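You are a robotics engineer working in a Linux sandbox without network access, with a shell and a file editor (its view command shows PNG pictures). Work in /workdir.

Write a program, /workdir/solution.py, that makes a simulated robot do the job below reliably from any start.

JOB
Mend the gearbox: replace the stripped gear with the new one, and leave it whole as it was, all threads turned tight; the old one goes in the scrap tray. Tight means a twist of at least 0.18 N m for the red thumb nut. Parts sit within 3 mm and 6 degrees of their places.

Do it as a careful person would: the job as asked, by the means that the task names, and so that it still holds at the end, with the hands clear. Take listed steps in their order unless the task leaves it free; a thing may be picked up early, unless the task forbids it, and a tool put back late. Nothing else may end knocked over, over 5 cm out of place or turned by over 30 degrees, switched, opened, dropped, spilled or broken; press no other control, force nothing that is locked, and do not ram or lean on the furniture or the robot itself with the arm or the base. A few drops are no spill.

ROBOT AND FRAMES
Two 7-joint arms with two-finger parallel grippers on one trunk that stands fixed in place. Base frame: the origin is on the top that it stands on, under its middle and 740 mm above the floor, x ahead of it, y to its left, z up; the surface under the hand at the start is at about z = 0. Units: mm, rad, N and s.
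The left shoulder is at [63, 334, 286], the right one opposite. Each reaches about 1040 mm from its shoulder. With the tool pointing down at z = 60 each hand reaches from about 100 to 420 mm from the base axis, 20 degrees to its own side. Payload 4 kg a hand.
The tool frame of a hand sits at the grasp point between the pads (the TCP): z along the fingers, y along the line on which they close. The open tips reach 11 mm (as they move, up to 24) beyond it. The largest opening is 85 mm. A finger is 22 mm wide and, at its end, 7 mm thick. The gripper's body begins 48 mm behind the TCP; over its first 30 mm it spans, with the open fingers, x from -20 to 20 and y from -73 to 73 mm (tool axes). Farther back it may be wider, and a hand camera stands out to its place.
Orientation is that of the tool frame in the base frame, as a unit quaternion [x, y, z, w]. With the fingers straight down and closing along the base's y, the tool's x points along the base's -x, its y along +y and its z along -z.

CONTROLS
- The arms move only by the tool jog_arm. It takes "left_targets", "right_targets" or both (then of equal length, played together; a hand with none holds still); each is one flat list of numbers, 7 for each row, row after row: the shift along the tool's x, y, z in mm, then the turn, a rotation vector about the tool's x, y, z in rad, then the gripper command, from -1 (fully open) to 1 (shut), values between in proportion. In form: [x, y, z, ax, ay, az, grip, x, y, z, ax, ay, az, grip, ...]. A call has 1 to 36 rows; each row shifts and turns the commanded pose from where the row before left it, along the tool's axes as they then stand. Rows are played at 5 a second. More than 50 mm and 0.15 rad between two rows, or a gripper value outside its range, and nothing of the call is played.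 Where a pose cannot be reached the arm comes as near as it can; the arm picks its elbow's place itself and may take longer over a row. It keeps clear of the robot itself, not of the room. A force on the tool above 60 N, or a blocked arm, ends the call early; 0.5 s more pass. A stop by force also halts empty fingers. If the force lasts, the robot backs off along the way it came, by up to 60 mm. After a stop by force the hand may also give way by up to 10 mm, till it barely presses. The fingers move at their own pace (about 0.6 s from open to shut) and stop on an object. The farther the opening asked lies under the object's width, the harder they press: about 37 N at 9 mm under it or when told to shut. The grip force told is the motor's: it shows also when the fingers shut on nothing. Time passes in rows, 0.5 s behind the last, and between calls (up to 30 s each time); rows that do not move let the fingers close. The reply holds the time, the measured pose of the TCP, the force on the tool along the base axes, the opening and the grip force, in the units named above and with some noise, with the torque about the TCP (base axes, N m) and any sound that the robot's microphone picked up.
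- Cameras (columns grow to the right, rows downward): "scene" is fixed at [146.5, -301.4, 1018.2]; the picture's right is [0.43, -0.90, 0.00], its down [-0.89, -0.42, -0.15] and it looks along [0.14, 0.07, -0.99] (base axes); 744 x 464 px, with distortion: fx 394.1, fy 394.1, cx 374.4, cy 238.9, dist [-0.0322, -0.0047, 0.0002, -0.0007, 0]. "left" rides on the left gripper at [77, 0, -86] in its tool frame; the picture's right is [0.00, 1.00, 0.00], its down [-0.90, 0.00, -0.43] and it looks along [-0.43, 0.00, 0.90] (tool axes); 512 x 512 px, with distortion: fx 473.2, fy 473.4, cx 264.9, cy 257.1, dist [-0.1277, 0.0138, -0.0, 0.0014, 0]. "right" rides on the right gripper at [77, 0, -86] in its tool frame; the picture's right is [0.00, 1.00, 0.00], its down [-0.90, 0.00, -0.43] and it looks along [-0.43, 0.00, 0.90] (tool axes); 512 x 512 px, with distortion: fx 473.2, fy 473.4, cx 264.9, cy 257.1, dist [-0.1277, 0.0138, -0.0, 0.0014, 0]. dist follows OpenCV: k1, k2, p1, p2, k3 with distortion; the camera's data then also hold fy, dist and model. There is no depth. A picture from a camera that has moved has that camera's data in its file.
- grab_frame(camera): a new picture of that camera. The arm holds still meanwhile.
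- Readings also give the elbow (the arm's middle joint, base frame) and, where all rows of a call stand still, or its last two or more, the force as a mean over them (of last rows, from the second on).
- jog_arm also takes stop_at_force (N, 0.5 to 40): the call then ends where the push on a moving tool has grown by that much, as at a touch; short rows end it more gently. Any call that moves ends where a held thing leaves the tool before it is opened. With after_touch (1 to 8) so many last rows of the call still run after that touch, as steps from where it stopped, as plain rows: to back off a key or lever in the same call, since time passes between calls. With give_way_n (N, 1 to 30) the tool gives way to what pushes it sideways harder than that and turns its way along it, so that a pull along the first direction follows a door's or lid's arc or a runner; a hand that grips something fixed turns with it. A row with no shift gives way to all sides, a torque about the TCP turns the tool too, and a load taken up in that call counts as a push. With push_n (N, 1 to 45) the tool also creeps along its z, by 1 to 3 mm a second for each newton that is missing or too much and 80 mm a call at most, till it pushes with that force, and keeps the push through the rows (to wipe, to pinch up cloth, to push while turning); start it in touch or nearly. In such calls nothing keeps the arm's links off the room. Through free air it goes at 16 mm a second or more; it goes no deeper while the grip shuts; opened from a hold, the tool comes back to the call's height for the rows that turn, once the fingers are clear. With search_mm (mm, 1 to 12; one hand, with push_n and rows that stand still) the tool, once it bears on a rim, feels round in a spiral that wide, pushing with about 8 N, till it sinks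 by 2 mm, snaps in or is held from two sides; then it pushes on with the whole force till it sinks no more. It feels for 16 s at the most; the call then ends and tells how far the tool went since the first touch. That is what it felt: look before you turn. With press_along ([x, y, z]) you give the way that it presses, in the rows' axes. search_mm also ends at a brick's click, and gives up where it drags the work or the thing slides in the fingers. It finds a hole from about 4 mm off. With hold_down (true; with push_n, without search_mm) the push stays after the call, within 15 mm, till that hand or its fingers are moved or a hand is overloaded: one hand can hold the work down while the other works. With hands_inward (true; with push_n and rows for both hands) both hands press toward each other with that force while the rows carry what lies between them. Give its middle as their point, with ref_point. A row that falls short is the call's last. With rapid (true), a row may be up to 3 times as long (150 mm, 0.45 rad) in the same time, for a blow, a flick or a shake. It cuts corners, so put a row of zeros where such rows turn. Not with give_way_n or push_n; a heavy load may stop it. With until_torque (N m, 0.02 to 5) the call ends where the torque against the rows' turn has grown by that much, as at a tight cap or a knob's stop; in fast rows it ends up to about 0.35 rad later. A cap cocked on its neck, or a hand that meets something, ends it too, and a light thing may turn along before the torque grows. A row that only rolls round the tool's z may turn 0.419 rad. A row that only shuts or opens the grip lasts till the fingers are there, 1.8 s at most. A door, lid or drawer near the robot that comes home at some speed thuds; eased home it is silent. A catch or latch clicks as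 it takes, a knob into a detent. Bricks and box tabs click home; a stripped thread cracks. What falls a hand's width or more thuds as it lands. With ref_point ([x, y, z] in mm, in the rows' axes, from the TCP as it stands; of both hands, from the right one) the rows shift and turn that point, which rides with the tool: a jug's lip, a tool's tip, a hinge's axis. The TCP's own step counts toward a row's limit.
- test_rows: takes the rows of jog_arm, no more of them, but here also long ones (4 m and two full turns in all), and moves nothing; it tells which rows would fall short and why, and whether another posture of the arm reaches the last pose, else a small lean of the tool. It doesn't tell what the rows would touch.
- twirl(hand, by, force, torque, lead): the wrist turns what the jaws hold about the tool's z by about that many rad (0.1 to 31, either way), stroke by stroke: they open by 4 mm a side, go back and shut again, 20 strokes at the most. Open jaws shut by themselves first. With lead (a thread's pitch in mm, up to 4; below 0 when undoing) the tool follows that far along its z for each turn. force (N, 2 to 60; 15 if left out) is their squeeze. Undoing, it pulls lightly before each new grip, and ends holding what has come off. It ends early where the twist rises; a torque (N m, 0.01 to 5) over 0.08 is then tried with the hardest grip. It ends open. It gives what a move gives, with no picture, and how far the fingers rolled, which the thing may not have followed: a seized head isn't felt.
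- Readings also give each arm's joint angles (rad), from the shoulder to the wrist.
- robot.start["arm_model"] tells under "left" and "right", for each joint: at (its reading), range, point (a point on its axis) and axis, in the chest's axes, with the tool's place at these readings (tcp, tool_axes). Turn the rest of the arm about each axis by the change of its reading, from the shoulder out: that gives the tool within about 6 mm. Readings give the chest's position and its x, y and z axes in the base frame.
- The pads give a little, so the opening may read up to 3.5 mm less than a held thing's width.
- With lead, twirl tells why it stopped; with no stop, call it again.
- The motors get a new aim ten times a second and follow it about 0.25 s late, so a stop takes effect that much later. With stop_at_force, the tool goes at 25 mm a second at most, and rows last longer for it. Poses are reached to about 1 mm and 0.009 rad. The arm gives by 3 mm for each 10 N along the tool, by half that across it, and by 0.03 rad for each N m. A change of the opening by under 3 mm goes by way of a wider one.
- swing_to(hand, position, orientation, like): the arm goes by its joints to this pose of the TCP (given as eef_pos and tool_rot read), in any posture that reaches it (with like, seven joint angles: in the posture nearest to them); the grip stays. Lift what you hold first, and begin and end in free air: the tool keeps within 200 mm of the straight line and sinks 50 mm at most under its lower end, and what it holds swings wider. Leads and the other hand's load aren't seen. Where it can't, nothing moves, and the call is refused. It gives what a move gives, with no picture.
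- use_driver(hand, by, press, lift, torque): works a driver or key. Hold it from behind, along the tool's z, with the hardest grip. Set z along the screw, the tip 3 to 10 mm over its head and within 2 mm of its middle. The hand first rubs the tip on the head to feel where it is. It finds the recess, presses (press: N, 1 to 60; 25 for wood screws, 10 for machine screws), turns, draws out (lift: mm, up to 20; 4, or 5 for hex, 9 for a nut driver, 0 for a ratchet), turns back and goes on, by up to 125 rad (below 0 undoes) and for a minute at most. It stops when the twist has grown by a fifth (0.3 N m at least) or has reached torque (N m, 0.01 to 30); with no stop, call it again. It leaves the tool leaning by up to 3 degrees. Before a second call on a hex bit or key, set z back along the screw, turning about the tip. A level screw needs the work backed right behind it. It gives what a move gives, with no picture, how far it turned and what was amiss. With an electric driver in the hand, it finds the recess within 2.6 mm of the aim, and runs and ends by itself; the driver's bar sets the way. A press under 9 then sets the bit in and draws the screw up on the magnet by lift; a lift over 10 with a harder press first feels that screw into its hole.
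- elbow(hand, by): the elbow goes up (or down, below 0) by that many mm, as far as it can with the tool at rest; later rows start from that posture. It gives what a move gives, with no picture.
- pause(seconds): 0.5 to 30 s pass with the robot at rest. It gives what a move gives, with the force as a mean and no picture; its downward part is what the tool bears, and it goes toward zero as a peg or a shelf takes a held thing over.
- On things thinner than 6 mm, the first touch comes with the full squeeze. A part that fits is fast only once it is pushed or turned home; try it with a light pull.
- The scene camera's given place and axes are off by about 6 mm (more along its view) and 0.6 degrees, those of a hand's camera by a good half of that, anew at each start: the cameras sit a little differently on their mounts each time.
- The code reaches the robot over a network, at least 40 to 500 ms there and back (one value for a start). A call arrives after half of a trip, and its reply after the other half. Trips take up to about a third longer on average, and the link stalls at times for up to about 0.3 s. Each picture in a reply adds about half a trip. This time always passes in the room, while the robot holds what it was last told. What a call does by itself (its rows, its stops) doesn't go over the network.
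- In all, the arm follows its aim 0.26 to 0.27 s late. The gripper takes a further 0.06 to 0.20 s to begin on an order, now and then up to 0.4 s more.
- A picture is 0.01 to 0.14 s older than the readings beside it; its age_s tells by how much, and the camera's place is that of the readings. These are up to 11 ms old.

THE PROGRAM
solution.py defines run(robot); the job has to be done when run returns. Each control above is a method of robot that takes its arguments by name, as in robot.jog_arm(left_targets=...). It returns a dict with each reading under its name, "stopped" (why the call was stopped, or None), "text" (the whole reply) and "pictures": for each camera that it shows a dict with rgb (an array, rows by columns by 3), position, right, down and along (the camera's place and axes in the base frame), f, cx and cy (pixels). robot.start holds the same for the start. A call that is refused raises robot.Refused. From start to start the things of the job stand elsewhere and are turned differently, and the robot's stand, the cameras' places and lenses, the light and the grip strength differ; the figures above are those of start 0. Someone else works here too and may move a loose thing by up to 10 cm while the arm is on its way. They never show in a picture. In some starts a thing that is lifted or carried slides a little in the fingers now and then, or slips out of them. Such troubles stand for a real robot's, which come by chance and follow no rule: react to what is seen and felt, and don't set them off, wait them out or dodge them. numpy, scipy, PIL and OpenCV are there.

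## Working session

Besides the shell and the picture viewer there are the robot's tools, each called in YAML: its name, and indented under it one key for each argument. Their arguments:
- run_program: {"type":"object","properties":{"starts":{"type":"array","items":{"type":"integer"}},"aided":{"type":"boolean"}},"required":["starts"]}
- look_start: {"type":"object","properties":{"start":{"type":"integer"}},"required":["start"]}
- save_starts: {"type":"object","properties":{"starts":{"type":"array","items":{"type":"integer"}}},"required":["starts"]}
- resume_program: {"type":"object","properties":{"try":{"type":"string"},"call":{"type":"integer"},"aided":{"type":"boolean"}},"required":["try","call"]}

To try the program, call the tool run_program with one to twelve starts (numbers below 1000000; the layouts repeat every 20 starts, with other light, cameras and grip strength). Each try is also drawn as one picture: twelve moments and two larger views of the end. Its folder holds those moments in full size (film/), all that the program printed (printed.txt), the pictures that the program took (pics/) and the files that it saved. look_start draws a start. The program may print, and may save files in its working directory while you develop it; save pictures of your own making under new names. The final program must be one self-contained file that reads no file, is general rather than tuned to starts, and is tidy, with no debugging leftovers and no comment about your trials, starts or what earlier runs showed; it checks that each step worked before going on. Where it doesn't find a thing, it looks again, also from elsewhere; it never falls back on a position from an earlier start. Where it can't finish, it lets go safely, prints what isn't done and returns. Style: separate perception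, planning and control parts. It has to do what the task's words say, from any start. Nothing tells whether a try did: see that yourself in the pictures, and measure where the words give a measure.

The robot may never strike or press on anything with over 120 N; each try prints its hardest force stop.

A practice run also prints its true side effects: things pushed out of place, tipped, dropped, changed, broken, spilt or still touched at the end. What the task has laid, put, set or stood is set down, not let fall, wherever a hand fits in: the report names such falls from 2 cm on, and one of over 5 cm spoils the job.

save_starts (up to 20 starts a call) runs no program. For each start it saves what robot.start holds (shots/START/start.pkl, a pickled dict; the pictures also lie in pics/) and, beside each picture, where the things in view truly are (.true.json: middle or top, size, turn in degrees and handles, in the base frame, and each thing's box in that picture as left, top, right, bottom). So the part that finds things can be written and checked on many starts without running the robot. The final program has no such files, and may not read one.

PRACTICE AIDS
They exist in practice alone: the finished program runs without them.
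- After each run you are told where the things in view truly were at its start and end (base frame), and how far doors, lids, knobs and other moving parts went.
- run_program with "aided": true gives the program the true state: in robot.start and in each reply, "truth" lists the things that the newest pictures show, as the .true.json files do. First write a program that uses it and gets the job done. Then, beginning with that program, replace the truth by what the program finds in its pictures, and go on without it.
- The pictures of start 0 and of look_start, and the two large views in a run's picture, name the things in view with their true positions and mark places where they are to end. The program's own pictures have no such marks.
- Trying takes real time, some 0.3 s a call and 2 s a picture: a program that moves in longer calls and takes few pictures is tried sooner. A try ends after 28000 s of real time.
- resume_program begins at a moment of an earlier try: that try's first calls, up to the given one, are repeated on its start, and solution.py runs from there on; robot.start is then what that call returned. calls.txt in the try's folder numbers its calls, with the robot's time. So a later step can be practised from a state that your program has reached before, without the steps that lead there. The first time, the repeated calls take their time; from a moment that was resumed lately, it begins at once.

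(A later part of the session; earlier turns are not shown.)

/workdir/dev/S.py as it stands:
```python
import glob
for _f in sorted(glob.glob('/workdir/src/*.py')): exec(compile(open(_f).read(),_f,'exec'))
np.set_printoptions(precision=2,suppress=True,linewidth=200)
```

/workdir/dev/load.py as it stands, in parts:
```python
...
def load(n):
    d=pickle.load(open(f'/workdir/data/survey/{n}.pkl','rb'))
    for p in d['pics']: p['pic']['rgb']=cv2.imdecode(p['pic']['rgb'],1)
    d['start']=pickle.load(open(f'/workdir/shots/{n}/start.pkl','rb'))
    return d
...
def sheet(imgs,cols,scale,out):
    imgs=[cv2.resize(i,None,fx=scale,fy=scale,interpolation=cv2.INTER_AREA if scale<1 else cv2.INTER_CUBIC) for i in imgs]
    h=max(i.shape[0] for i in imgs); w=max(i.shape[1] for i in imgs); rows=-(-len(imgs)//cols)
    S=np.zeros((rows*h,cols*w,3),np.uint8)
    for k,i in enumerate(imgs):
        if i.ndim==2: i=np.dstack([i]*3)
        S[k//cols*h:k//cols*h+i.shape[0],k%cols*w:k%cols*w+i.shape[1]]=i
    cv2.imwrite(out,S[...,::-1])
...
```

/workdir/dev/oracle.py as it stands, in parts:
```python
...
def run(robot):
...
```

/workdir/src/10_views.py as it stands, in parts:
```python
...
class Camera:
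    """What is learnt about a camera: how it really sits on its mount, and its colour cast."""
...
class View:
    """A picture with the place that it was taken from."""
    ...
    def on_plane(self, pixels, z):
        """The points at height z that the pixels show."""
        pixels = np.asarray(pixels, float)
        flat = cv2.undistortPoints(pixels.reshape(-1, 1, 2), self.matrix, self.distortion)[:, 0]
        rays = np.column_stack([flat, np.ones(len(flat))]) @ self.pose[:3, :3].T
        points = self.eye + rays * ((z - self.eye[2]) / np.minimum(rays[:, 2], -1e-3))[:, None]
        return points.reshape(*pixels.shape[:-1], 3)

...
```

run_program:
  starts: [17,7,0,4]
  aided: true

```text
start 17: the program ran to its end; ended at 1297 s after 662 calls; force stops 0; side effects: none; picture: runs/013_start17/film.png
truly, at the start (base frame, mm): new gear middle [176.0, 239.0, 10.0], turned -150.0 degrees; green gear middle [215.0, 42.0, 42.0], turned -90.0 degrees; orange output gear middle [215.0, 4.0, 64.0], turned -90.0 degrees; long sleeve middle [215.0, 79.0, 54.0], turned -90.0 degrees; short sleeve middle [215.0, 42.0, 59.0], turned -90.0 degrees; clear gearbox cover middle [215.0, 48.0, 82.0], turned -90.0 degrees; red thumb nut middle [183.0, 140.0, 81.0], turned -90.0 degrees; red thumb nut middle [247.0, 140.0, 81.0], turned -90.0 degrees; red thumb nut middle [215.0, -44.0, 81.0], turned -90.0 degrees; stripped gear middle [217.0, 79.0, 31.0], turned -90.0 degrees; scrap tray top [230.0, -230.0, 4.0], turned -90.0 degrees; leaflet middle [533.0, 70.0, 133.0], turned -71.0 degrees; scrap tray middle [230.0, -230.0, 18.0], turned -90.0 degrees
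truly, at the end (base frame, mm): new gear middle [215.0, 79.0, 31.0], turned -145.0 degrees; green gear middle [215.0, 42.0, 42.0], turned -78.0 degrees; orange output gear middle [215.0, 4.0, 64.0], turned -96.0 degrees; long sleeve middle [215.0, 79.0, 54.0], turned -113.0 degrees; short sleeve middle [215.0, 42.0, 59.0], turned 22.0 degrees; clear gearbox cover middle [214.0, 47.0, 81.0], turned -90.0 degrees; red thumb nut middle [183.0, 140.0, 81.0], turned -91.0 degrees; red thumb nut middle [247.0, 140.0, 81.0], turned -69.0 degrees; red thumb nut middle [215.0, -44.0, 81.0], turned -80.0 degrees; stripped gear middle [235.0, -229.0, 14.0], turned -151.0 degrees; scrap tray top [230.0, -230.0, 4.0], turned -90.0 degrees; scrap tray middle [230.0, -230.0, 18.0], turned -90.0 degrees; leaflet middle [533.0, 70.0, 133.0], turned -71.0 degrees; small stock bin middle [300.0, 635.0, 35.0], turned -90.0 degrees
done

start 7: the program ran to its end; ended at 30 s after 32 calls; force stops 0; side effects: none; picture: runs/013_start7/film.png
truly, at the start (base frame, mm): new gear middle [70.0, 178.0, 10.0], turned -120.0 degrees; green gear middle [215.0, 42.0, 42.0], turned -90.0 degrees; orange output gear middle [215.0, 4.0, 64.0], turned -90.0 degrees; long sleeve middle [215.0, 79.0, 54.0], turned -90.0 degrees; short sleeve middle [215.0, 42.0, 59.0], turned -90.0 degrees; clear gearbox cover middle [215.0, 48.0, 82.0], turned -90.0 degrees; red thumb nut middle [183.0, 140.0, 81.0], turned -90.0 degrees; red thumb nut middle [247.0, 140.0, 81.0], turned -90.0 degrees; red thumb nut middle [215.0, -44.0, 81.0], turned -90.0 degrees; stripped gear middle [217.0, 79.0, 31.0], turned -90.0 degrees; scrap tray top [230.0, -230.0, 4.0], turned -90.0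 degrees; leaflet middle [475.0, 82.0, 133.0], turned -70.0 degrees; scrap tray middle [230.0, -230.0, 18.0], turned -90.0 degrees
truly, at the end (base frame, mm): new gear middle [70.0, 178.0, 10.0], turned -120.0 degrees; green gear middle [215.0, 42.0, 42.0], turned -90.0 degrees; orange output gear middle [215.0, 4.0, 64.0], turned -90.0 degrees; long sleeve middle [215.0, 79.0, 54.0], turned -90.0 degrees; short sleeve middle [215.0, 42.0, 59.0], turned -90.0 degrees; clear gearbox cover middle [215.0, 48.0, 82.0], turned -90.0 degrees; red thumb nut middle [183.0, 140.0, 81.0], turned -90.0 degrees; red thumb nut middle [247.0, 140.0, 81.0], turned -90.0 degrees; red thumb nut middle [215.0, -44.0, 81.0], turned -90.0 degrees; stripped gear middle [217.0, 79.0, 31.0], turned -90.0 degrees; scrap tray top [230.0, -230.0, 4.0], turned -90.0 degrees; leaflet middle [475.0, 82.0, 133.0], turned -70.0 degrees; scrap tray middle [230.0, -230.0, 18.0], turned -90.0 degrees; small stock bin middle [300.0, 635.0, 35.0], turned -90.0 degrees
Retry('the left arm was stopped on its way: stopped in row 10 (left hand): the arm was blocked; the commanded pose is now the measured one')

start 0: the program ran to its end; ended at 645 s after 312 calls; force stops 0; side effects: none; picture: runs/013_start0/film.png
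truly, at the start (base frame, mm): new gear middle [122.0, -245.0, 10.0], turned -51.0 degrees; green gear middle [264.0, -172.0, 42.0], turned -45.0 degrees; orange output gear middle [291.0, -199.0, 64.0], turned -45.0 degrees; long sleeve middle [238.0, -146.0, 54.0], turned -45.0 degrees; clear gearbox cover middle [260.0, -168.0, 82.0], turned -45.0 degrees; red thumb nut middle [172.0, -125.0, 81.0], turned -45.0 degrees; red thumb nut middle [217.0, -80.0, 81.0], turned -45.0 degrees; red thumb nut middle [325.0, -233.0, 81.0], turned -45.0 degrees; stripped gear middle [239.0, -144.0, 31.0], turned -45.0 degrees; scrap tray top [467.0, -353.0, 4.0], turned -45.0 degrees; leaflet middle [603.0, 1.0, 133.0], turned -40.0 degrees; scrap tray middle [467.0, -353.0, 18.0], turned -45.0 degrees; small stock bin middle [732.0, -520.0, 35.0], turned -45.0 degrees
truly, at the end (base frame, mm): new gear middle [122.0, -245.0, 10.0], turned -51.0 degrees; green gear middle [264.0, -172.0, 42.0], turned -45.0 degrees; orange output gear middle [259.0, -279.0, 17.0], turned -147.0 degrees; long sleeve middle [439.0, -136.0, 13.0], turned -60.0 degrees; short sleeve middle [192.0, -288.0, 7.0], turned -24.0 degrees; clear gearbox cover middle [302.0, 163.0, 15.0], turned 60.0 degrees; red thumb nut middle [200.0, 31.0, 9.0], turned 81.0 degrees; red thumb nut middle [367.0, -87.0, 9.0], turned 54.0 degrees; red thumb nut middle [319.0, -17.0, 9.0], turned 21.0 degrees; stripped gear middle [239.0, -144.0, 31.0], turned -45.0 degrees; scrap tray top [467.0, -353.0, 4.0], turned -45.0 degrees; scrap tray middle [467.0, -353.0, 18.0], turned -45.0 degrees; small stock bin middle [732.0, -520.0, 35.0], turned -45.0 degrees; leaflet middle [603.0, 1.0, 133.0], turned -40.0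 degrees
Retry('the left arm was stopped on its way: stopped in row 8 (left hand): the held thing left the tool; the commanded pose is now the measured one')

start 4: the program ran to its end; ended at 527 s after 245 calls; force stops 0; side effects: gearbox nut3 is still touched; picture: runs/013_start4/film.png
truly, at the start (base frame, mm): new gear middle [235.0, 22.0, 10.0], turned -180.0 degrees; green gear middle [215.0, -308.0, 42.0], turned -90.0 degrees; orange output gear middle [215.0, -346.0, 64.0], turned -90.0 degrees; long sleeve middle [215.0, -271.0, 54.0], turned -90.0 degrees; short sleeve middle [215.0, -308.0, 59.0], turned -90.0 degrees; clear gearbox cover middle [215.0, -302.0, 82.0], turned -90.0 degrees; red thumb nut middle [183.0, -210.0, 81.0], turned -90.0 degrees; red thumb nut middle [247.0, -210.0, 81.0], turned -90.0 degrees; stripped gear middle [217.0, -271.0, 31.0], turned -90.0 degrees; scrap tray top [230.0, -580.0, 4.0], turned -90.0 degrees; leaflet middle [499.0, -418.0, 133.0], turned -88.0 degrees; scrap tray middle [230.0, -580.0, 18.0], turned -90.0 degrees
truly, at the end (base frame, mm): new gear middle [235.0, 22.0, 10.0], turned -180.0 degrees; green gear middle [215.0, -308.0, 42.0], turned -90.0 degrees; orange output gear middle [215.0, -346.0, 64.0], turned -90.0 degrees; long sleeve middle [215.0, -271.0, 54.0], turned -90.0 degrees; short sleeve middle [215.0, -308.0, 59.0], turned -90.0 degrees; clear gearbox cover middle [215.0, -302.0, 82.0], turned -90.0 degrees; red thumb nut middle [224.0, -112.0, 9.0], turned 37.0 degrees; red thumb nut middle [215.0, -394.0, 86.0], turned 33.0 degrees; stripped gear middle [217.0, -271.0, 31.0], turned -90.0 degrees; scrap tray top [230.0, -580.0, 4.0], turned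 -90.0 degrees; scrap tray middle [230.0, -580.0, 18.0], turned -90.0 degrees; leaflet middle [499.0, -418.0, 133.0], turned -88.0 degrees; small stock bin middle [300.0, -885.0, 35.0], turned -90.0 degrees
Retry("the thumb nut did not come up: stopped in row 6 (left hand): the force on the tool changed by as much as was asked; the commanded pose now lies on the row's line, as far along as the tool got")
```

```bash
cd /workdir; ls runs/013_start17; cut -c1-210 runs/013_start17/log.txt | grep -v "stroke\|is_attached\|note_hold\|check_hold" | head -230
```

```text
calls.txt
film
film.png
log.txt
pics
pics.pk
printed.txt
solution.py
  35.6 #30   activate right -> None
 108.9 #84 box pose[215.9  49.    0.3] y-90.0 t0.0 off [0.9 1.  0. ] main right tray pose[ 234.9 -227.8    0. ] y89.8 t0.0
 108.9 #84 survey -> None
 108.9 #84   activate right -> None
 120.7 #89     confirmed_span right thumb nut 0.00 . -> [-0.89,3.51]
 128.9 #97    hold w 25.1 held [ 0.5  0.  30. ] d [-0.   0.6  0.3] dyaw 0.0 tilt 0 miss [-0.8 -0.4  1.1] 
 128.9 #97     close_on right thumb nut opt[183.9 141.  101.2] h1.31 l0.00 c0.0 -> None
 218.2 #123    hold w 24.9 held [-2.4 -0.  31. ] d [ 1.9  0.7 -0.4] dyaw 125.0 tilt 1 miss [-2.2 -0.9  1.8] 
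 220.8 #124     lift right opt[183.9 141.  106.8] h3.51 l0.00 c0.0 -> None
 220.8 #124   unscrew thumb nut -> None
 230.6 #128    hold w 24.9 held [-2.4 -0.  31. ] d [ 4.9 -0.3 -0.1] dyaw 125.1 tilt 1 miss [-1.6 -0.1  0.9] SLID
 236.3 #131    reply [ 346.2 -111.    30.6] F [ 0.6 -0.4  0.6] w 24.9 right joints allow a turn about the tool's z of: [4.014, -4.538] | stopped in row 8 (right hand): the force on the tool changed by as much a
 238.7 #134    truth [347.0, -111.0, 9.0] -55.0 0 d [-0.4 -0.2  0. ] dyaw 125.0 
 238.7 #134     sight . thumb nut -> pose[ 348.3 -109.8    0. ] y180.0 t0.0
 238.7 #134   set_down right . table -> None
 238.7 #134 bring thumb nut table -> None
 238.7 #134   activate right -> None
 243.8 #139     confirmed_span right thumb nut 0.00 . -> [-1.01,3.39]
 252.3 #147    hold w 25.6 held [ 0.1  0.  28.4] d [-0.   0.3  0.3] dyaw 0.0 tilt 0 miss [-0.2 -0.2 -0.5] 
 252.3 #147     close_on right thumb nut opt[247.9 141.  101.2] h1.19 l0.00 c0.0 -> None
 340.8 #173    hold w 25.5 held [ 0.1  0.6 27.6] d [ 0.   0.  -0.4] dyaw 126.0 tilt 0 miss [ 0.4 -0.6 -1.6] 
 343.4 #174     lift right opt[247.9 141.  106.8] h3.39 l0.00 c0.0 -> None
 343.4 #174   unscrew thumb nut -> None
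 351.5 #178    hold w 25.5 held [ 0.1  0.6 27.6] d [ 2.2 -0.4 -0.1] dyaw 125.8 tilt 0 miss [ 0.8 -0.2 -0.1] 
 357.8 #181    reply [272.2 223.8  27.5] F [-0.6  0.5  0.5] w 25.5 right joints allow a turn about the tool's z of: [3.84, -3.491] | stopped in row 11 (right hand): the force on the tool changed by as much as w
 360.5 #184    truth [273.0, 225.0, 9.0] 5.0 0 d [1.1 2.2 0. ] dyaw 124.8 
 360.5 #184     sight . thumb nut -> pose[273.9 226.    0. ] y5.0 t0.0
 360.5 #184   set_down right . table -> None
 360.5 #184 bring thumb nut table -> None
 360.5 #184   activate right -> None
 365.4 #189     confirmed_span right thumb nut 0.00 . -> [-1.13,3.27]
 373.8 #197    hold w 26.2 held [-0.5  0.  28.4] d [-0.   0.3  0.3] dyaw 0.0 tilt 0 miss [-0.1  0.5 -0.5] 
 373.8 #197     close_on right thumb nut opt[215.9 -43.  101.2] h1.07 l0.00 c0.0 -> None
 458.5 #223    hold w 25.9 held [-0.3  0.7 29.9] d [-0.  -0.  -0.4] dyaw 127.0 tilt 2 miss [-0.4 -0.6  0.7] 
 461.1 #224     lift right opt[215.9 -43.  106.8] h3.27 l0.00 c0.0 -> None
 461.1 #224   unscrew thumb nut -> None
 469.9 #228    hold w 25.9 held [-0.3  0.7 29.9] d [ 2.6 -0.7 -0.5] dyaw 126.7 tilt 2 miss [-0.6 -0.1 -0.5] SLID
 475.4 #231    reply [343.5  32.2  30.2] F [-0.9  0.1  0.2] w 25.9 right joints allow a turn about the tool's z of: [3.84, -4.189] | stopped in row 7 (right hand): the force on the tool changed by as much as wa
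 478.4 #234    truth [344.0, 33.0, 9.0] -23.0 0 d [-0.3  0.4  0. ] dyaw 126.7 
 478.4 #234     sight . thumb nut -> pose[345.2  33.6   0. ] y-149.7 t0.0
 478.4 #234   set_down right . table -> None
 478.4 #234 bring thumb nut table -> None
 478.4 #234   activate right -> None
 481.6 #237    truth [215.0, 48.0, 82.0] -90.0 0 d [-0.   0.   0.2] dyaw 0.0 
 481.6 #237     sight . cover -> pose[215.9  62.   67.3] y-90.0 t0.0
 490.1 #245    hold w 22.1 held [ 0.3  0.  35.9] d [ 0.  -2.4 -0.2] dyaw 0.0 tilt 0 miss [-0.3 -1.4 -0.6] 
 490.1 #245     close_on right cover opt[215.9  62.  103.8] h-0.00 l0.00 c1.7 -> None
 490.1 #245   grasp right cover . -> opt[215.9  62.  103.8] h-0.00 l0.00 c1.7
 492.9 #246   lift right opt[215.9  62.  103.8] h-0.00 l0.00 c1.7 -> None
 497.1 #249    hold w 22.1 held [ 0.3  0.  35.9] d [ 0.1 -2.6  0.8] dyaw 0.0 tilt 0 miss [ 1.8  0.4 -1.7] SLID
 503.3 #252    reply [ 416.4 -278.6   36. ] F [-1.1  0.3  2.2] w 22.1 right joints allow a turn about the tool's z of: [4.189, -4.363] | stopped in row 11 (right hand): the force on the tool changed by as much 
 505.9 #255    truth [416.0, -291.0, 15.0] -90.0 0 d [ 0.1 -1.1  0.5] dyaw -0.1 
 505.9 #255     sight . cover -> pose[ 416.8 -275.9    0. ] y-89.9 t0.0
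 505.9 #255   set_down right . table -> None
 505.9 #255 bring cover table -> None
 505.9 #255   activate right -> None
 510.9 #258    truth [215.0, 79.0, 54.0] -90.0 0 d [-0.   0.4  0.2] dyaw 0.0 
 510.9 #258     sight . long sleeve -> pose[215.9  79.6  41.3] y-90.0 t0.0
 519.3 #266    hold w 14.9 held [ 0.1  0.  36.4] d [ 0.4  0.5 -0.2] dyaw 0.0 tilt 0 miss [-0.5 -0.   1.7] 
 519.3 #266     close_on right long sleeve opt[215.9  79.6  76. ] h1.57 l0.00 c1.0 -> None
 519.3 #266   grasp right long sleeve . -> opt[215.9  79.6  76. ] h1.57 l0.00 c1.0
 522.9 #267   lift right opt[215.9  79.6  76. ] h1.57 l0.00 c1.0 -> None
 525.8 #270    hold w 14.9 held [ 0.1  0.  36.4] d [0.6 0.5 0.2] dyaw -0.1 tilt 0 miss [ 1.1 -0.3  0.7] 
 531.7 #273    reply [368.6 -39.5  36.7] F [-0.7 -0.3  0.3] w 14.9 right joints allow a turn about the tool's z of: [4.363, -3.84] | stopped in row 9 (right hand): the force on the tool changed by as much as wa
 534.4 #276    truth [368.0, -40.0, 13.0] -120.0 0 d [0.1 0.3 0.5] dyaw -0.1 
 534.4 #276     sight . long sleeve -> pose[368.8 -39.3   0. ] y-119.9 t0.0
 534.4 #276   set_down right . table -> None
 534.4 #276 bring long sleeve table -> None
 534.4 #276   activate right -> None
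 537.5 #279    truth [215.0, 42.0, 59.0] -90.0 0 d [ 0.  -0.2 -0.3] dyaw 0.0 
 537.5 #279     sight . short sleeve -> pose[215.9  43.2  52.3] y-90.0 t0.0
 542.9 #284    hold w 14.7 held [-0.1  0.  27.8] d [-0.2  0.5  0.3] dyaw 0.0 tilt 0 miss [-0.5  0.1  0.1] 
 542.9 #284     close_on right short sleeve opt[215.9  43.2  80. ] h1.57 l0.00 c2.1 -> None
 542.9 #284   grasp right short sleeve . -> opt[215.9  43.2  80. ] h1.57 l0.00 c2.1
 546.1 #285   lift right opt[215.9  43.2  80. ] h1.57 l0.00 c2.1 -> None
 550.5 #288    hold w 14.7 held [-0.1  0.  27.8] d [-1.9  1.2  0. ] dyaw 0.0 tilt 0 miss [0.9 0.8 0. ] 
 556.5 #291    reply [369.1 104.8  27.9] F [0.3 0.2 1. ] w 14.7 right joints allow a turn about the tool's z of: [6.109, -1.571] | stopped in row 10 (right hand): the force on the tool changed by as much as was
 559.6 #294    truth [370.0, 105.0, 7.0] 0.0 0 d [1.6 1.2 0. ] dyaw 0.0 
 559.6 #294     sight . short sleeve -> pose[370.9 106.    0. ] y0.0 t0.0
 559.6 #294   set_down right . table -> None
 559.6 #294 bring short sleeve table -> None
 559.6 #294   activate right -> None
 565.0 #297    truth [215.0, 3.0, 64.0] -90.0 0 d [ 0.  -0.8 -0.3] dyaw 0.0 
 565.0 #297     sight . orange gear -> pose[215.9   4.8  43.3] y-90.0 t0.0
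 573.1 #305    hold w 16.1 held [-0.7  0.  49.8] d [ 0.2 -0.2  0.3] dyaw 2.0 tilt 1 miss [ 0.   0.3 -0.9] 
 573.1 #305     close_on right orange gear opt[215.9   4.8  94. ] h1.18 l0.00 c1.0 -> None
 573.1 #305   grasp right orange gear . -> opt[215.9   4.8  94. ] h1.18 l0.00 c1.0
 576.8 #306   lift right opt[215.9   4.8  94. ] h1.18 l0.00 c1.0 -> None
 580.5 #309    hold w 16.1 held [-0.7  0.  49.8] d [-0.5  0.7  0.6] dyaw 0.1 tilt 1 miss [1.1 0.4 1.6] 
 586.3 #312    reply [272.5 321.   49.7] F [-0.9 -0.6  0.5] w 16.1 right joints allow a turn about the tool's z of: [3.142, -3.491] | stopped in row 7 (right hand): the force on the tool changed by as much as w
 588.7 #315    truth [272.0, 319.0, 21.0] -90.0 0 d [ 0.3 -0.7  0. ] dyaw 0.1 
 588.7 #315     sight . orange gear -> pose[272.6 320.7   0. ] y-90.0 t0.0
 588.7 #315   set_down right . table -> None
 588.7 #315 bring orange gear table -> None
 588.7 #315   activate right -> None
 592.9 #318    truth [215.0, 42.0, 42.0] -91.0 0 d [ 0.  -0.2 -0.3] dyaw -1.0 
 592.9 #318     sight . green gear -> pose[215.9  43.2  32.3] y-91.0 t0.0
 600.7 #326    hold w 27.4 held [ 0.9  0.  36.5] d [-0.2  0.5  0.3] dyaw 0.0 tilt 0 miss [-0.4 -0.4  0.9] 
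 600.7 #326     close_on right green gear opt[215.9  43.2  67.9] h1.29 l0.00 c0.8 -> None
 600.7 #326   grasp right green gear . -> opt[215.9  43.2  67.9] h1.29 l0.00 c0.8
 604.9 #327   lift right opt[215.9  43.2  67.9] h1.29 l0.00 c0.8 -> None
 611.1 #330    hold w 27.4 held [ 0.9  0.  36.5] d [-1.3 -1.7 -0.3] dyaw -0.2 tilt 1 miss [1.7 0.4 0.7] 
 617.9 #333    reply [ 560.6 -422.7   36.7] F [ 0.2 -0.1 -0.1] w 27.4 right joints allow a turn about the tool's z of: [3.84, -4.014] | stopped in row 12 (right hand): the force on the tool changed by as much a
 620.3 #336    truth [560.0, -423.0, 10.0] -180.0 0 d [-0.6  1.2  0. ] dyaw -0.3 
 620.3 #336     sight . green gear -> pose[ 561.5 -423.2    0. ] y-180.0 t0.0
 620.3 #336   set_down right . table -> None
 620.3 #336 bring green gear table -> None
 620.3 #336   activate right -> None
 627.4 #339    truth [218.0, 79.0, 31.0] -88.0 0 d [ 1.   0.3 -0.3] dyaw 2.0 
 627.4 #339     sight . stripped gear -> pose[215.9  79.6  21.3] y-88.0 t0.0
 633.6 #345    hold w 27.3 held [ 0.9  0.  37.5] d [0.6 1.1 0.2] dyaw 0.0 tilt 0 miss [0.1 1.2 0.6] 
 633.6 #345     close_on right stripped gear opt[216.4  82.   58.1] h1.34 l-0.12 c1.5 -> None
 633.6 #345   grasp right stripped gear . -> opt[216.4  82.   58.1] h1.34 l-0.12 c1.5
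 638.2 #346   lift right opt[216.4  82.   58.1] h1.34 l-0.12 c1.5 -> None
 641.9 #349    hold w 27.3 held [ 0.9  0.  37.5] d [-0.3 -1.  -0.2] dyaw -0.6 tilt 0 miss [1.8 0.8 0.7] 
 647.9 #352    reply [ 238.6 -225.9   41.6] F [1.  0.1 0.6] w 27.3 right joints allow a turn about the tool's z of: [4.363, -4.712] | stopped in row 7 (right hand): the force on the tool changed by as much as w
 650.6 #355    truth [235.0, -229.0, 14.0] -151.0 0 d [-0.1  0.6  0. ] dyaw -0.8 
 650.6 #355     sight . stripped gear -> pose[ 235.  -226.9    4. ] y-151.0 t0.0
 650.6 #355   set_down right . tray -> None
 650.6 #355 bring stripped gear tray -> None
 650.6 #355   activate right -> None
 656.0 #358    truth [176.0, 239.0, 10.0] -150.0 0 d [0. 0. 0.] dyaw 0.0 
 656.0 #358     sight . new gear -> pose[176.9 240.    0. ] y-150.0 t0.0
 662.1 #364    hold w 27.0 held [-0.5  0.  36.6] d [0.3 0.7 0. ] dyaw 0.0 tilt 0 miss [0.3 0.5 1. ] 
 662.1 #364     close_on right new gear opt[176.9 240.   35.6] h1.31 l0.00 c0.5 -> None
 662.1 #364   grasp right new gear . -> opt[176.9 240.   35.6] h1.31 l0.00 c0.5
 663.7 #365   lift right opt[176.9 240.   35.6] h1.31 l0.00 c0.5 -> None
 666.4 #368    hold w 27.0 held [-0.5  0.  36.6] d [0.4 1.2 0.1] dyaw 0.3 tilt 0 miss [-0.1 -0.   1.1] 
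 669.5 #371     approach_seat right -> opt[216.   80.1  57.9] h1.39 l0.00 c0.8
 679.1 #373    reply [215.6  79.8  57.6] F [-1.2 -0.9 -1. ] w 27.0 right joints allow a turn about the tool's z of: [4.014, -3.84] | stopped in row 4 (right hand): the force on the tool changed by as much as wa
 681.6 #376    truth [215.0, 79.0, 31.0] -145.0 0 d [ 0.5  0.5 -0.3] dyaw 0.4 
 681.6 #376     sight . new gear -> pose[215.4  79.5  21.3] y-145.0 t0.0
 681.6 #376   insert right -> None
 681.6 #376 bring new gear seat -> None
 681.6 #376   activate right -> None
 688.5 #379    truth [560.0, -423.0, 10.0] -180.0 0 d [-0.6  1.2  0. ] dyaw -0.3 
 688.5 #379     sight . green gear -> pose[ 561.5 -423.2    0. ] y-180.0 t0.0
 694.4 #385    hold w 27.1 held [ 0.6  0.  34.5] d [-1.1 -1.7  0. ] dyaw 0.0 tilt 0 miss [-0.5  0.3 -1.1] 
 694.4 #385     close_on right green gear opt[ 561.5 -423.2   35.6] h-0.26 l0.00 c0.3 -> None
 694.4 #385   grasp right green gear . -> opt[ 561.5 -423.2   35.6] h-0.26 l0.00 c0.3
 696.0 #386   lift right opt[ 561.5 -423.2   35.6] h-0.26 l0.00 c0.3 -> None
 702.3 #389    hold w 27.1 held [ 0.6  0.  34.5] d [-0.8  1.  -0.6] dyaw 0.5 tilt 0 miss [-0.9 -0.3 -1.6] 
 706.3 #393     approach_seat right -> opt[215.9  42.6  66.8] h1.53 l0.00 c0.7
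 713.8 #394    reply [215.2  42.7  66.2] F [-0.9 -0.2  0.6] w 27.1 right joints allow a turn about the tool's z of: [4.189, -3.84] | stopped in row 33 (right hand): the force on the tool changed by as much as w
 716.2 #397    truth [215.0, 42.0, 42.0] -77.0 0 d [ 0.8 -0.2 -0.3] dyaw 0.1 
 716.2 #397     sight . green gear -> pose[215.1  43.3  32.3] y-77.0 t0.0
 716.2 #397   insert right -> None
 716.2 #397 bring green gear seat -> None
 716.2 #397   activate right -> None
 720.2 #400    truth [272.0, 319.0, 21.0] -90.0 0 d [ 0.3 -0.7  0. ] dyaw 0.1 
 720.2 #400     sight . orange gear -> pose[272.6 320.7   0. ] y-90.0 t0.0
 730.3 #408    hold w 16.1 held [ 0.7  0.  50.7] d [-0.5  0.7  0. ] dyaw 0.0 tilt 0 miss [-0.5 -0.3  0.1] 
 730.3 #408     close_on right orange gear opt[272.6 320.7  50.6] h1.18 l0.00 c0.3 -> None
 730.3 #408   grasp right orange gear . -> opt[272.6 320.7  50.6] h1.18 l0.00 c0.3
 731.9 #409   lift right opt[272.6 320.7  50.6] h1.18 l0.00 c0.3 -> None
 735.8 #412    hold w 16.1 held [ 0.7  0.  50.7] d [ 0.2 -0.4 -0.4] dyaw 0.6 tilt 0 miss [ 3.4 -0.8  0.6] 
 739.8 #416     approach_seat right -> opt[215.6   4.2  94. ] h1.08 l0.00 c1.0
 748.5 #420    truth [215.0, 4.0, 64.0] -95.0 0 d [ 0.4 -0.2 -0.3] dyaw 0.6 
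 748.5 #420     sight . orange gear -> pose[215.5   5.2  43.3] y-95.0 t0.0
 748.5 #420   insert right -> None
 748.5 #420 bring orange gear seat -> None
 748.5 #420   activate right -> None
 751.8 #423    truth [368.0, -40.0, 13.0] -120.0 0 d [0.1 0.3 0.5] dyaw -0.1 
 751.8 #423     sight . long sleeve -> pose[368.8 -39.3   0. ] y-119.9 t0.0
 758.4 #429    hold w 14.6 held [-0.5  0.  33.7] d [ 0.8  0.4 -0.5] dyaw -0.1 tilt 0 miss [ 0.4  0.3 -1. ] 
 758.4 #429     close_on right long sleeve opt[368.8 -39.3  34.7] h1.05 l0.00 c0.3 -> None
 758.4 #429   grasp right long sleeve . -> opt[368.8 -39.3  34.7] h1.05 l0.00 c0.3
 760.0 #430   lift right opt[368.8 -39.3  34.7] h1.05 l0.00 c0.3 -> None
 763.0 #433    hold w 14.6 held [-0.5  0.  33.7] d [-0.   0.7 -0.1] dyaw -0.2 tilt 0 miss [ 1.4 -0.4  0.4] 
 767.0 #437     approach_seat right -> opt[216.1  80.1  75. ] h1.17 l0.00 c1.0
 773.4 #438    reply [215.3  79.6  74.6] F [-0.1  0.   0.6] w 14.6 right joints allow a turn about the tool's z of: [3.84, -4.014] | stopped in row 27 (right hand): the force on the tool changed by as much as w
 776.3 #441    truth [215.0, 79.0, 54.0] -113.0 0 d [0.8 1.  0.2] dyaw -0.5 
 776.3 #441     sight . long sleeve -> pose[215.1  79.1  41.3] y-112.5 t0.0
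 776.3 #441   insert right -> None
 776.3 #441 bring long sleeve seat -> None
 776.3 #441   activate right -> None
 779.5 #444    truth [370.0, 105.0, 7.0] 0.0 0 d [1.6 1.2 0. ] dyaw 0.0 
 779.5 #444     sight . short sleeve -> pose[370.9 106.    0. ] y0.0 t0.0
 787.6 #452    hold w 14.0 held [-1.3  0.  26.6] d [ 0.4  0.4 -0. ] dyaw 0.0 tilt 0 miss [ 1.2  1.  -1.1] 
 787.6 #452     close_on right short sleeve opt[370.9 106.   27.7] h1.18 l0.00 c1.3 -> None
 787.6 #452   grasp right short sleeve . -> opt[370.9 106.   27.7] h1.18 l0.00 c1.3
 789.2 #453   lift right opt[370.9 106.   27.7] h1.18 l0.00 c1.3 -> None
 792.0 #456    hold w 14.0 held [-1.3  0.  26.6] d [-0.6  1.4  0.3] dyaw -0.2 tilt 0 miss [-0.2  1.5  1.3] 
 796.0 #460     approach_seat right -> opt[215.9  44.5  78.9] h1.56 l0.00 c2.7
 800.8 #461    reply [215.2  44.3  78.6] F [-0.2  0.1  0.6] w 14.0 right joints allow a turn about the tool's z of: [4.189, -3.665] | stopped in row 20 (right hand): the force on the tool changed by as much as 
 803.1 #464    truth [215.0, 42.0, 59.0] 22.0 0 d [ 0.9  0.  -0.3] dyaw -0.2 
 803.1 #464     sight . short sleeve -> pose[215.   43.   52.3] y22.2 t0.0
 803.1 #464   insert right -> None
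 803.1 #464 bring short sleeve seat -> None
 803.1 #464   activate right -> None
 808.1 #467    truth [416.0, -291.0, 15.0] -90.0 0 d [ 0.1 -1.1  0.5] dyaw -0.1 
 808.1 #467     sight . cover -> pose[ 416.8 -275.9    0. ] y-89.9 t0.0
 816.2 #475    hold w 22.1 held [ 0.7  0.  35.8] d [ 0.1 -2.7 -0.5] dyaw -0.1 tilt 0 miss [-0.4  0.4 -0.6] SLID
 816.2 #475     close_on right cover opt[ 416.8 -275.9   36.4] h0.00 l0.00 c0.3 -> None
 816.2 #475   grasp right cover . -> opt[ 416.8 -275.9   36.4] h0.00 l0.00 c0.3
 817.8 #476   lift right opt[ 416.8 -275.9   36.4] h0.00 l0.00 c0.3 -> None
 822.0 #479    hold w 22.1 held [ 0.8 -2.7 35.3] d [-0.4  0.3  0.2] dyaw -0.1 tilt 0 miss [ 1.7 -0.5 -0.3] 
 826.0 #483     approach_seat right -> opt[215.1  59.3 102.6] h0.00 l0.00 c2.0
 829.4 #484    reply [214.8  59.6 102.9] F [0.5 0.5 0.4] w 22.1 right joints allow a turn about the tool's z of: [2.618, -5.236] | stopped in row 13 (right hand): the force on the tool changed by as much as was
 831.8 #487    truth [214.0, 47.0, 82.0] -90.0 0 d [-0.6 -1.2  0.2] dyaw 0.1 
 831.8 #487     sight . cover -> pose[215.5  62.2  67.3] y-90.1 t0.0
 831.8 #487   insert right -> None
 831.8 #487 bring cover seat -> None
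 831.8 #487   activate right -> None
 835.3 #490    truth [347.0, -111.0, 9.0] -55.0 0 d [-0.4 -0.2  0. ] dyaw 125.0 
 835.3 #490       sight . thumb nut -> pose[ 348.3 -109.8    0. ] y180.0 t0.0
 842.5 #497    hold w 25.2 held [ 0.6  0.  28.9] d [-0.1 -1.   0. ] dyaw 125.0 tilt 0 miss [-0.4 -0.3 -0.3] 
 842.5 #497       close_on right thumb nut opt[ 348.3 -109.8   29.2] h0.39 l0.00 c0.3 -> None
 842.5 #497     grasp right thumb nut [0.00] -> opt[ 348.3 -109.8   29.2] h0.39 l0.00 c0.3
 844.2 #498     lift right opt[ 348.3 -109.8   29.2] h0.39 l0.00 c0.3 -> None
 847.8 #502     confirmed_span right thumb nut 0.00 . -> [-0.89,3.51]
 850.8 #504    hold w 25.2 held [ 0.6  0.  28.9] d [-3.1  1.3 -0.3] dyaw 125.5 tilt 0 miss [ 0.2 -1.  -0.6] SLID
 858.9 #510    reply [182.4 139.6 106.4] F [-0.2 -0.1 -0.6] w 25.2 right joints allow a turn about the tool's z of: [5.76, -1.745] | stopped in row 10 (right hand): the force on the tool changed by as much as w
 941.8 #530    reply [181.7 140.5 101.6] F [-0.1 -1.9 -0.1] w 25.2 right joints allow a turn about the tool's z of: [1.745, -5.585] | stopped in row 12 (right hand): the torque grew by the amount asked; the com
 966.7 #536    reply [183.7 142.4 100.5] F [-2.   1.2  0. ] w 25.1 right joints allow a turn about the tool's z of: [3.665, -4.014] | stopped in row 19 (right hand): the torque grew by the amount asked; the com
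 977.5 #539    reply [183.4 140.7 101.3] F [-1.1  1.   0.3] w 25.2 right joints allow a turn about the tool's z of: [3.665, -4.014] | stopped in row 21 (right hand): the torque grew by the amount asked; the com
 990.1 #542    reply [183.6 140.9 101.5] F [-0.8  0.7 -0.2] w 25.7 right joints allow a turn about the tool's z of: [3.491, -4.014] | stopped in row 24 (right hand): the torque grew by the amount asked; the com
 990.1 #542     tighten right thumb nut -0.89 3.51 -> None
 992.7 #545    truth [183.0, 140.0, 81.0] -91.0 0 d [-0.   3.  -0.3] dyaw 41.3 
 992.7 #545     sight . thumb nut -> pose[183.9 141.   72.3] y-91.0 t0.0
 992.7 #545   screw_on thumb nut -> None
 992.7 #545 bring thumb nut seat -> None
 992.7 #545   activate right -> None
 998.0 #549    truth [273.0, 225.0, 9.0] 5.0 0 d [1.1 2.2 0. ] dyaw 124.8 
 998.0 #549       sight . thumb nut -> pose[273.9 226.    0. ] y5.0 t0.0
1006.5 #557    hold w 25.4 held [ 0.1  0.  29.2] d [0.  0.2 0. ] dyaw 0.0 tilt 1 miss [-0.3  0.1 -0. ] 
1006.5 #557       close_on right thumb nut opt[273.9 226.   29.2] h0.87 l0.00 c0.3 -> None
1006.5 #557     grasp right thumb nut [0.00] -> opt[273.9 226.   29.2] h0.87 l0.00 c0.3
1008.1 #558     lift right opt[273.9 226.   29.2] h0.87 l0.00 c0.3 -> None
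1010.5 #562     confirmed_span right thumb nut 0.00 . -> [-1.01,3.39]
```

View /workdir/runs/013_start17/film.png

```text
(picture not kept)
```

```bash
cd /workdir; echo ---7; grep -v "^  File\|^    " runs/013_start7/log.txt | cut -c1-330 | tail -5; tail -4 runs/013_start7/calls.txt | cut -c1-600; echo ---0; grep "^ *[0-9]" runs/013_start0/log.txt | cut -c1-300 | tail -12; echo ---4;  grep "^ *[0-9]" runs/013_start4/log.txt | cut -c1-200 | tail -32
```

```text
---7
  29.4 #29 survey RAISED Retry('the left arm was stopped on its way: stopped in row 10 (left hand): the arm was blocked; the commanded pose is now the measured one')
  29.4 #29 Traceback (most recent call last):
<run_path>.Retry: the left arm was stopped on its way: stopped in row 10 (left hand): the arm was blocked; the commanded pose is now the measured one

  29.4 #32 real 34.97572064399719
29 29.4 s jog_arm
30 29.5 s grab_frame
31 29.7 s grab_frame
32 29.9 s grab_frame
---0
 627.6 #300    truth [291.0, -199.0, 64.0] -45.0 0 d [-0.2  0.3 -0.3] dyaw 0.0 
 627.6 #300     sight . orange gear -> pose[ 290.9 -198.3   43.3] y-45.0 t0.0
 635.5 #306    hold w 16.2 held [ 0.4  0.  51.2] d [-0.3  0.1  0.3] dyaw 0.0 tilt 0 miss [-0.2  0.3  0.6] 
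 635.5 #306       note_hold left -> None
 635.5 #306     close_on left orange gear opt[ 290.9 -198.3   93.9] h-1.18 l0.00 c1.0 -> None
 635.5 #306   grasp left orange gear . -> opt[ 290.9 -198.3   93.9] h-1.18 l0.00 c1.0
 639.6 #307   lift left opt[ 290.9 -198.3   93.9] h-1.18 l0.00 c1.0 -> None
 642.7 #309    reply [ 180.  -107.4  163.4] F [ 0.6 -0.4  0. ] w 0.2 left joints allow a turn about the tool's z of: [4.363, -3.316] | stopped in row 8 (left hand): the held thing left the tool; the commanded pose is now the measured one
 642.7 #309   set_down left . table RAISED Retry('the left arm was stopped on its way: stopped in row 8 (left hand): the held thing left the tool; the commanded pose is now the measured one')
 642.7 #309 bring orange gear table RAISED Retry('the left arm was stopped on its way: stopped in row 8 (left hand): the held thing left the tool; the commanded pose is now the measured one')
 642.7 #309 Traceback (most recent call last):
 642.7 #312 real 579.0737361907959
---4
 356.7 #189     stroke left thumb nut -2.36 -0.59 72.00 -> 1.77
 365.3 #191     stroke left thumb nut -2.36 -0.59 72.28 -> 1.77
 373.9 #193     stroke left thumb nut -2.36 -0.59 72.56 -> 1.77
 382.5 #195     stroke left thumb nut -2.36 -0.59 72.84 -> 1.77
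 391.0 #197     stroke left thumb nut -2.36 -0.59 73.12 -> 1.77
 399.2 #199     stroke left thumb nut -2.36 -0.59 73.40 -> 1.77
 407.9 #201     stroke left thumb nut -2.36 -0.59 73.69 -> 1.77
 416.4 #203     stroke left thumb nut -2.36 -0.59 73.97 -> 1.77
 424.8 #205     stroke left thumb nut -2.36 -0.59 74.25 -> 1.77
 433.0 #207     stroke left thumb nut -2.36 -0.59 74.53 -> 1.77
 441.1 #209     stroke left thumb nut -2.36 -0.59 74.81 -> 1.77
 449.7 #211     stroke left thumb nut -2.36 -0.59 75.09 -> 1.77
 457.9 #213     stroke left thumb nut -2.36 -0.59 75.37 -> 1.77
 466.3 #215     stroke left thumb nut -2.36 -0.59 75.65 -> 1.77
 474.8 #217     stroke left thumb nut -2.36 -0.59 75.93 -> 1.77
 477.8 #220     is_attached left -> True
 486.1 #222     stroke left thumb nut -2.36 -0.59 76.21 -> 1.77
 489.2 #225     is_attached left -> True
 498.0 #227     stroke left thumb nut -2.36 -0.59 76.49 -> 1.77
 501.1 #230     is_attached left -> True
 509.4 #232     stroke left thumb nut -2.36 -0.59 76.78 -> 1.77
 512.5 #235     is_attached left -> True
 520.9 #237     stroke left thumb nut -2.36 -0.59 77.06 -> 1.77
 524.0 #240     is_attached left -> False
 524.0 #241    hold w 25.7 held [-1.1 -0.7 31.7] d [-0.1 -0.   0.3] dyaw 32.0 tilt 0 miss [-1.9  0.6 -0.2] 
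 524.0 #241     note_hold left -> None
 526.1 #242    reply [ 210.1 -390.8  108.5] F [-2.   0.7  1. ] w 25.7 left joints allow a turn about the tool's z of: [1.92, -2.443] | stopped in row 6 (left hand): the force on the tool changed by as
 526.1 #242     lift left opt[ 212.  -391.3  108.6] h-0.59 l0.24 c0.0 RAISED Retry("the thumb nut did not come up: stopped in row 6 (left hand): the force on the tool changed by as much as was asked; 
 526.1 #242   unscrew thumb nut RAISED Retry("the thumb nut did not come up: stopped in row 6 (left hand): the force on the tool changed by as much as was asked; the commanded pose now lies
 526.1 #242 bring thumb nut table RAISED Retry("the thumb nut did not come up: stopped in row 6 (left hand): the force on the tool changed by as much as was asked; the commanded pose now lies
 526.1 #242 Traceback (most recent call last):
 526.1 #245 real 493.19953870773315
```

View /workdir/runs/013_start7/film.png

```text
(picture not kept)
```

```bash
cd /workdir; head -3 runs/013_start7/log.txt | cut -c1-420; cat > dev/pk.py <<'E'
import pickle,cv2,numpy as np,glob
def pics(run):
    out=[]; f=open(run if run.endswith('.pk') else f'/workdir/runs/{run}/pics.pk','rb')
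    while True:
        try: out.append(pickle.load(f))
        except Exception: return out
def rgb(p): return cv2.imdecode(p['pic']['rgb'],1)
E
cd dev; python3 - <<'E'
from pk import *; from load import sheet
P=pics('013_start7'); L=[p for p in P if p['cam']=='left']
for p in L: print(p['n'],p['tool'][:3,3].round(),np.degrees(np.arctan2(p['tool'][1,0],p['tool'][0,0])).round())
sheet([rgb(p) for p in L],4,0.7,'a.png')
E
```

```text
  29.4 #29    reply [538.6 454.6 340.7] F [1.2 0.2 0.3] w 85.2 left joints allow a turn about the tool's z of: [3.316, -3.84] | the left wrist leant on something, up to 38 N | stops so far: 1 | stopped in row 10 (left hand): the arm was blocked; the commanded pose is now the measured one
  29.4 #29   activate right RAISED Retry('the left arm was stopped on its way: stopped in row 10 (left hand): the arm was blocked; the commanded pose is now the measured one')
  29.4 #29 survey RAISED Retry('the left arm was stopped on its way: stopped in row 10 (left hand): the arm was blocked; the commanded pose is now the measured one')
1 [473. 257. 340.] -153.0
2 [473. 257. 340.] -96.0
3 [473. 257. 340.] -38.0
4 [473. 256. 340.] 19.0
5 [473. 257. 340.] 76.0
6 [473. 257. 340.] 134.0
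13 [539. 455. 341.] 15.0
```

View /workdir/dev/a.png

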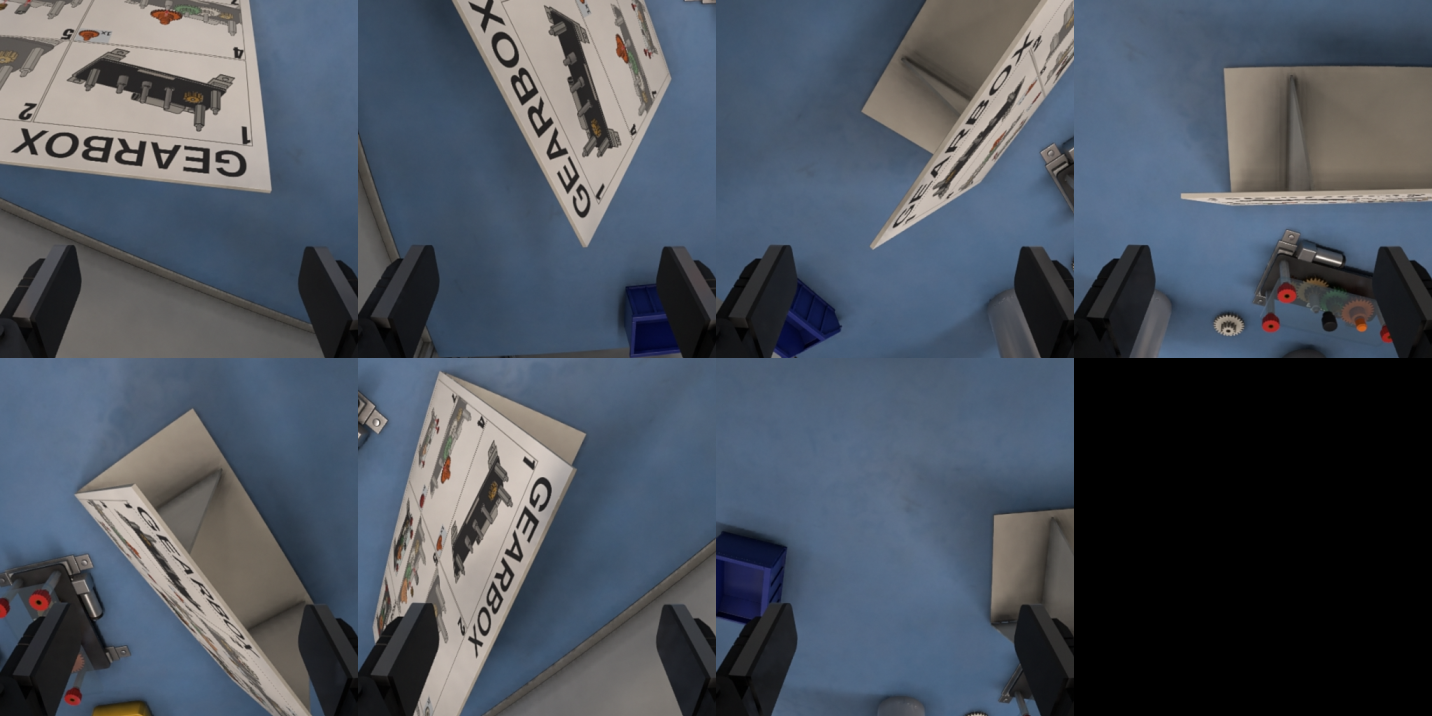

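```bash
cd /workdir/dev; python3 - <<'E'
from pk import *; from load import sheet
from S import *
P=pics('013_start7'); L=[p for p in P if p['cam']=='left']
p=L[0]; p['pic']['rgb']=rgb(p); v=View(p['pic'],Camera()); print('wall foot',v.on_plane([[5,300],[250,400],[440,475]],0).round())
P=pics('013_start0')
for p in P[-3:]:
    print([t for t in p['truth'] if 'orange' in t['name']])
sheet([rgb(p) for p in P[-4:]],2,1,'a.png')
E
```

```text
wall foot [[761.  84.   0.]
 [761. 383.   0.]
 [771. 675.  -0.]]
[{'name': 'orange output gear', 'centre': [259.0, -279.0, 17.0], 'size': [56.0, 56.0, 42.0], 'yaw': -147.0, 'tilt': 123, 'foot_top_z': [-28.0, 61.0]}]
[{'name': 'orange output gear', 'centre': [259.0, -279.0, 17.0], 'size': [56.0, 56.0, 42.0], 'yaw': -147.0, 'tilt': 123, 'foot_top_z': [-28.0, 61.0]}]
[{'name': 'orange output gear', 'centre': [259.0, -279.0, 17.0], 'size': [56.0, 56.0, 42.0], 'yaw': -147.0, 'tilt': 123, 'foot_top_z': [-28.0, 61.0]}]
```

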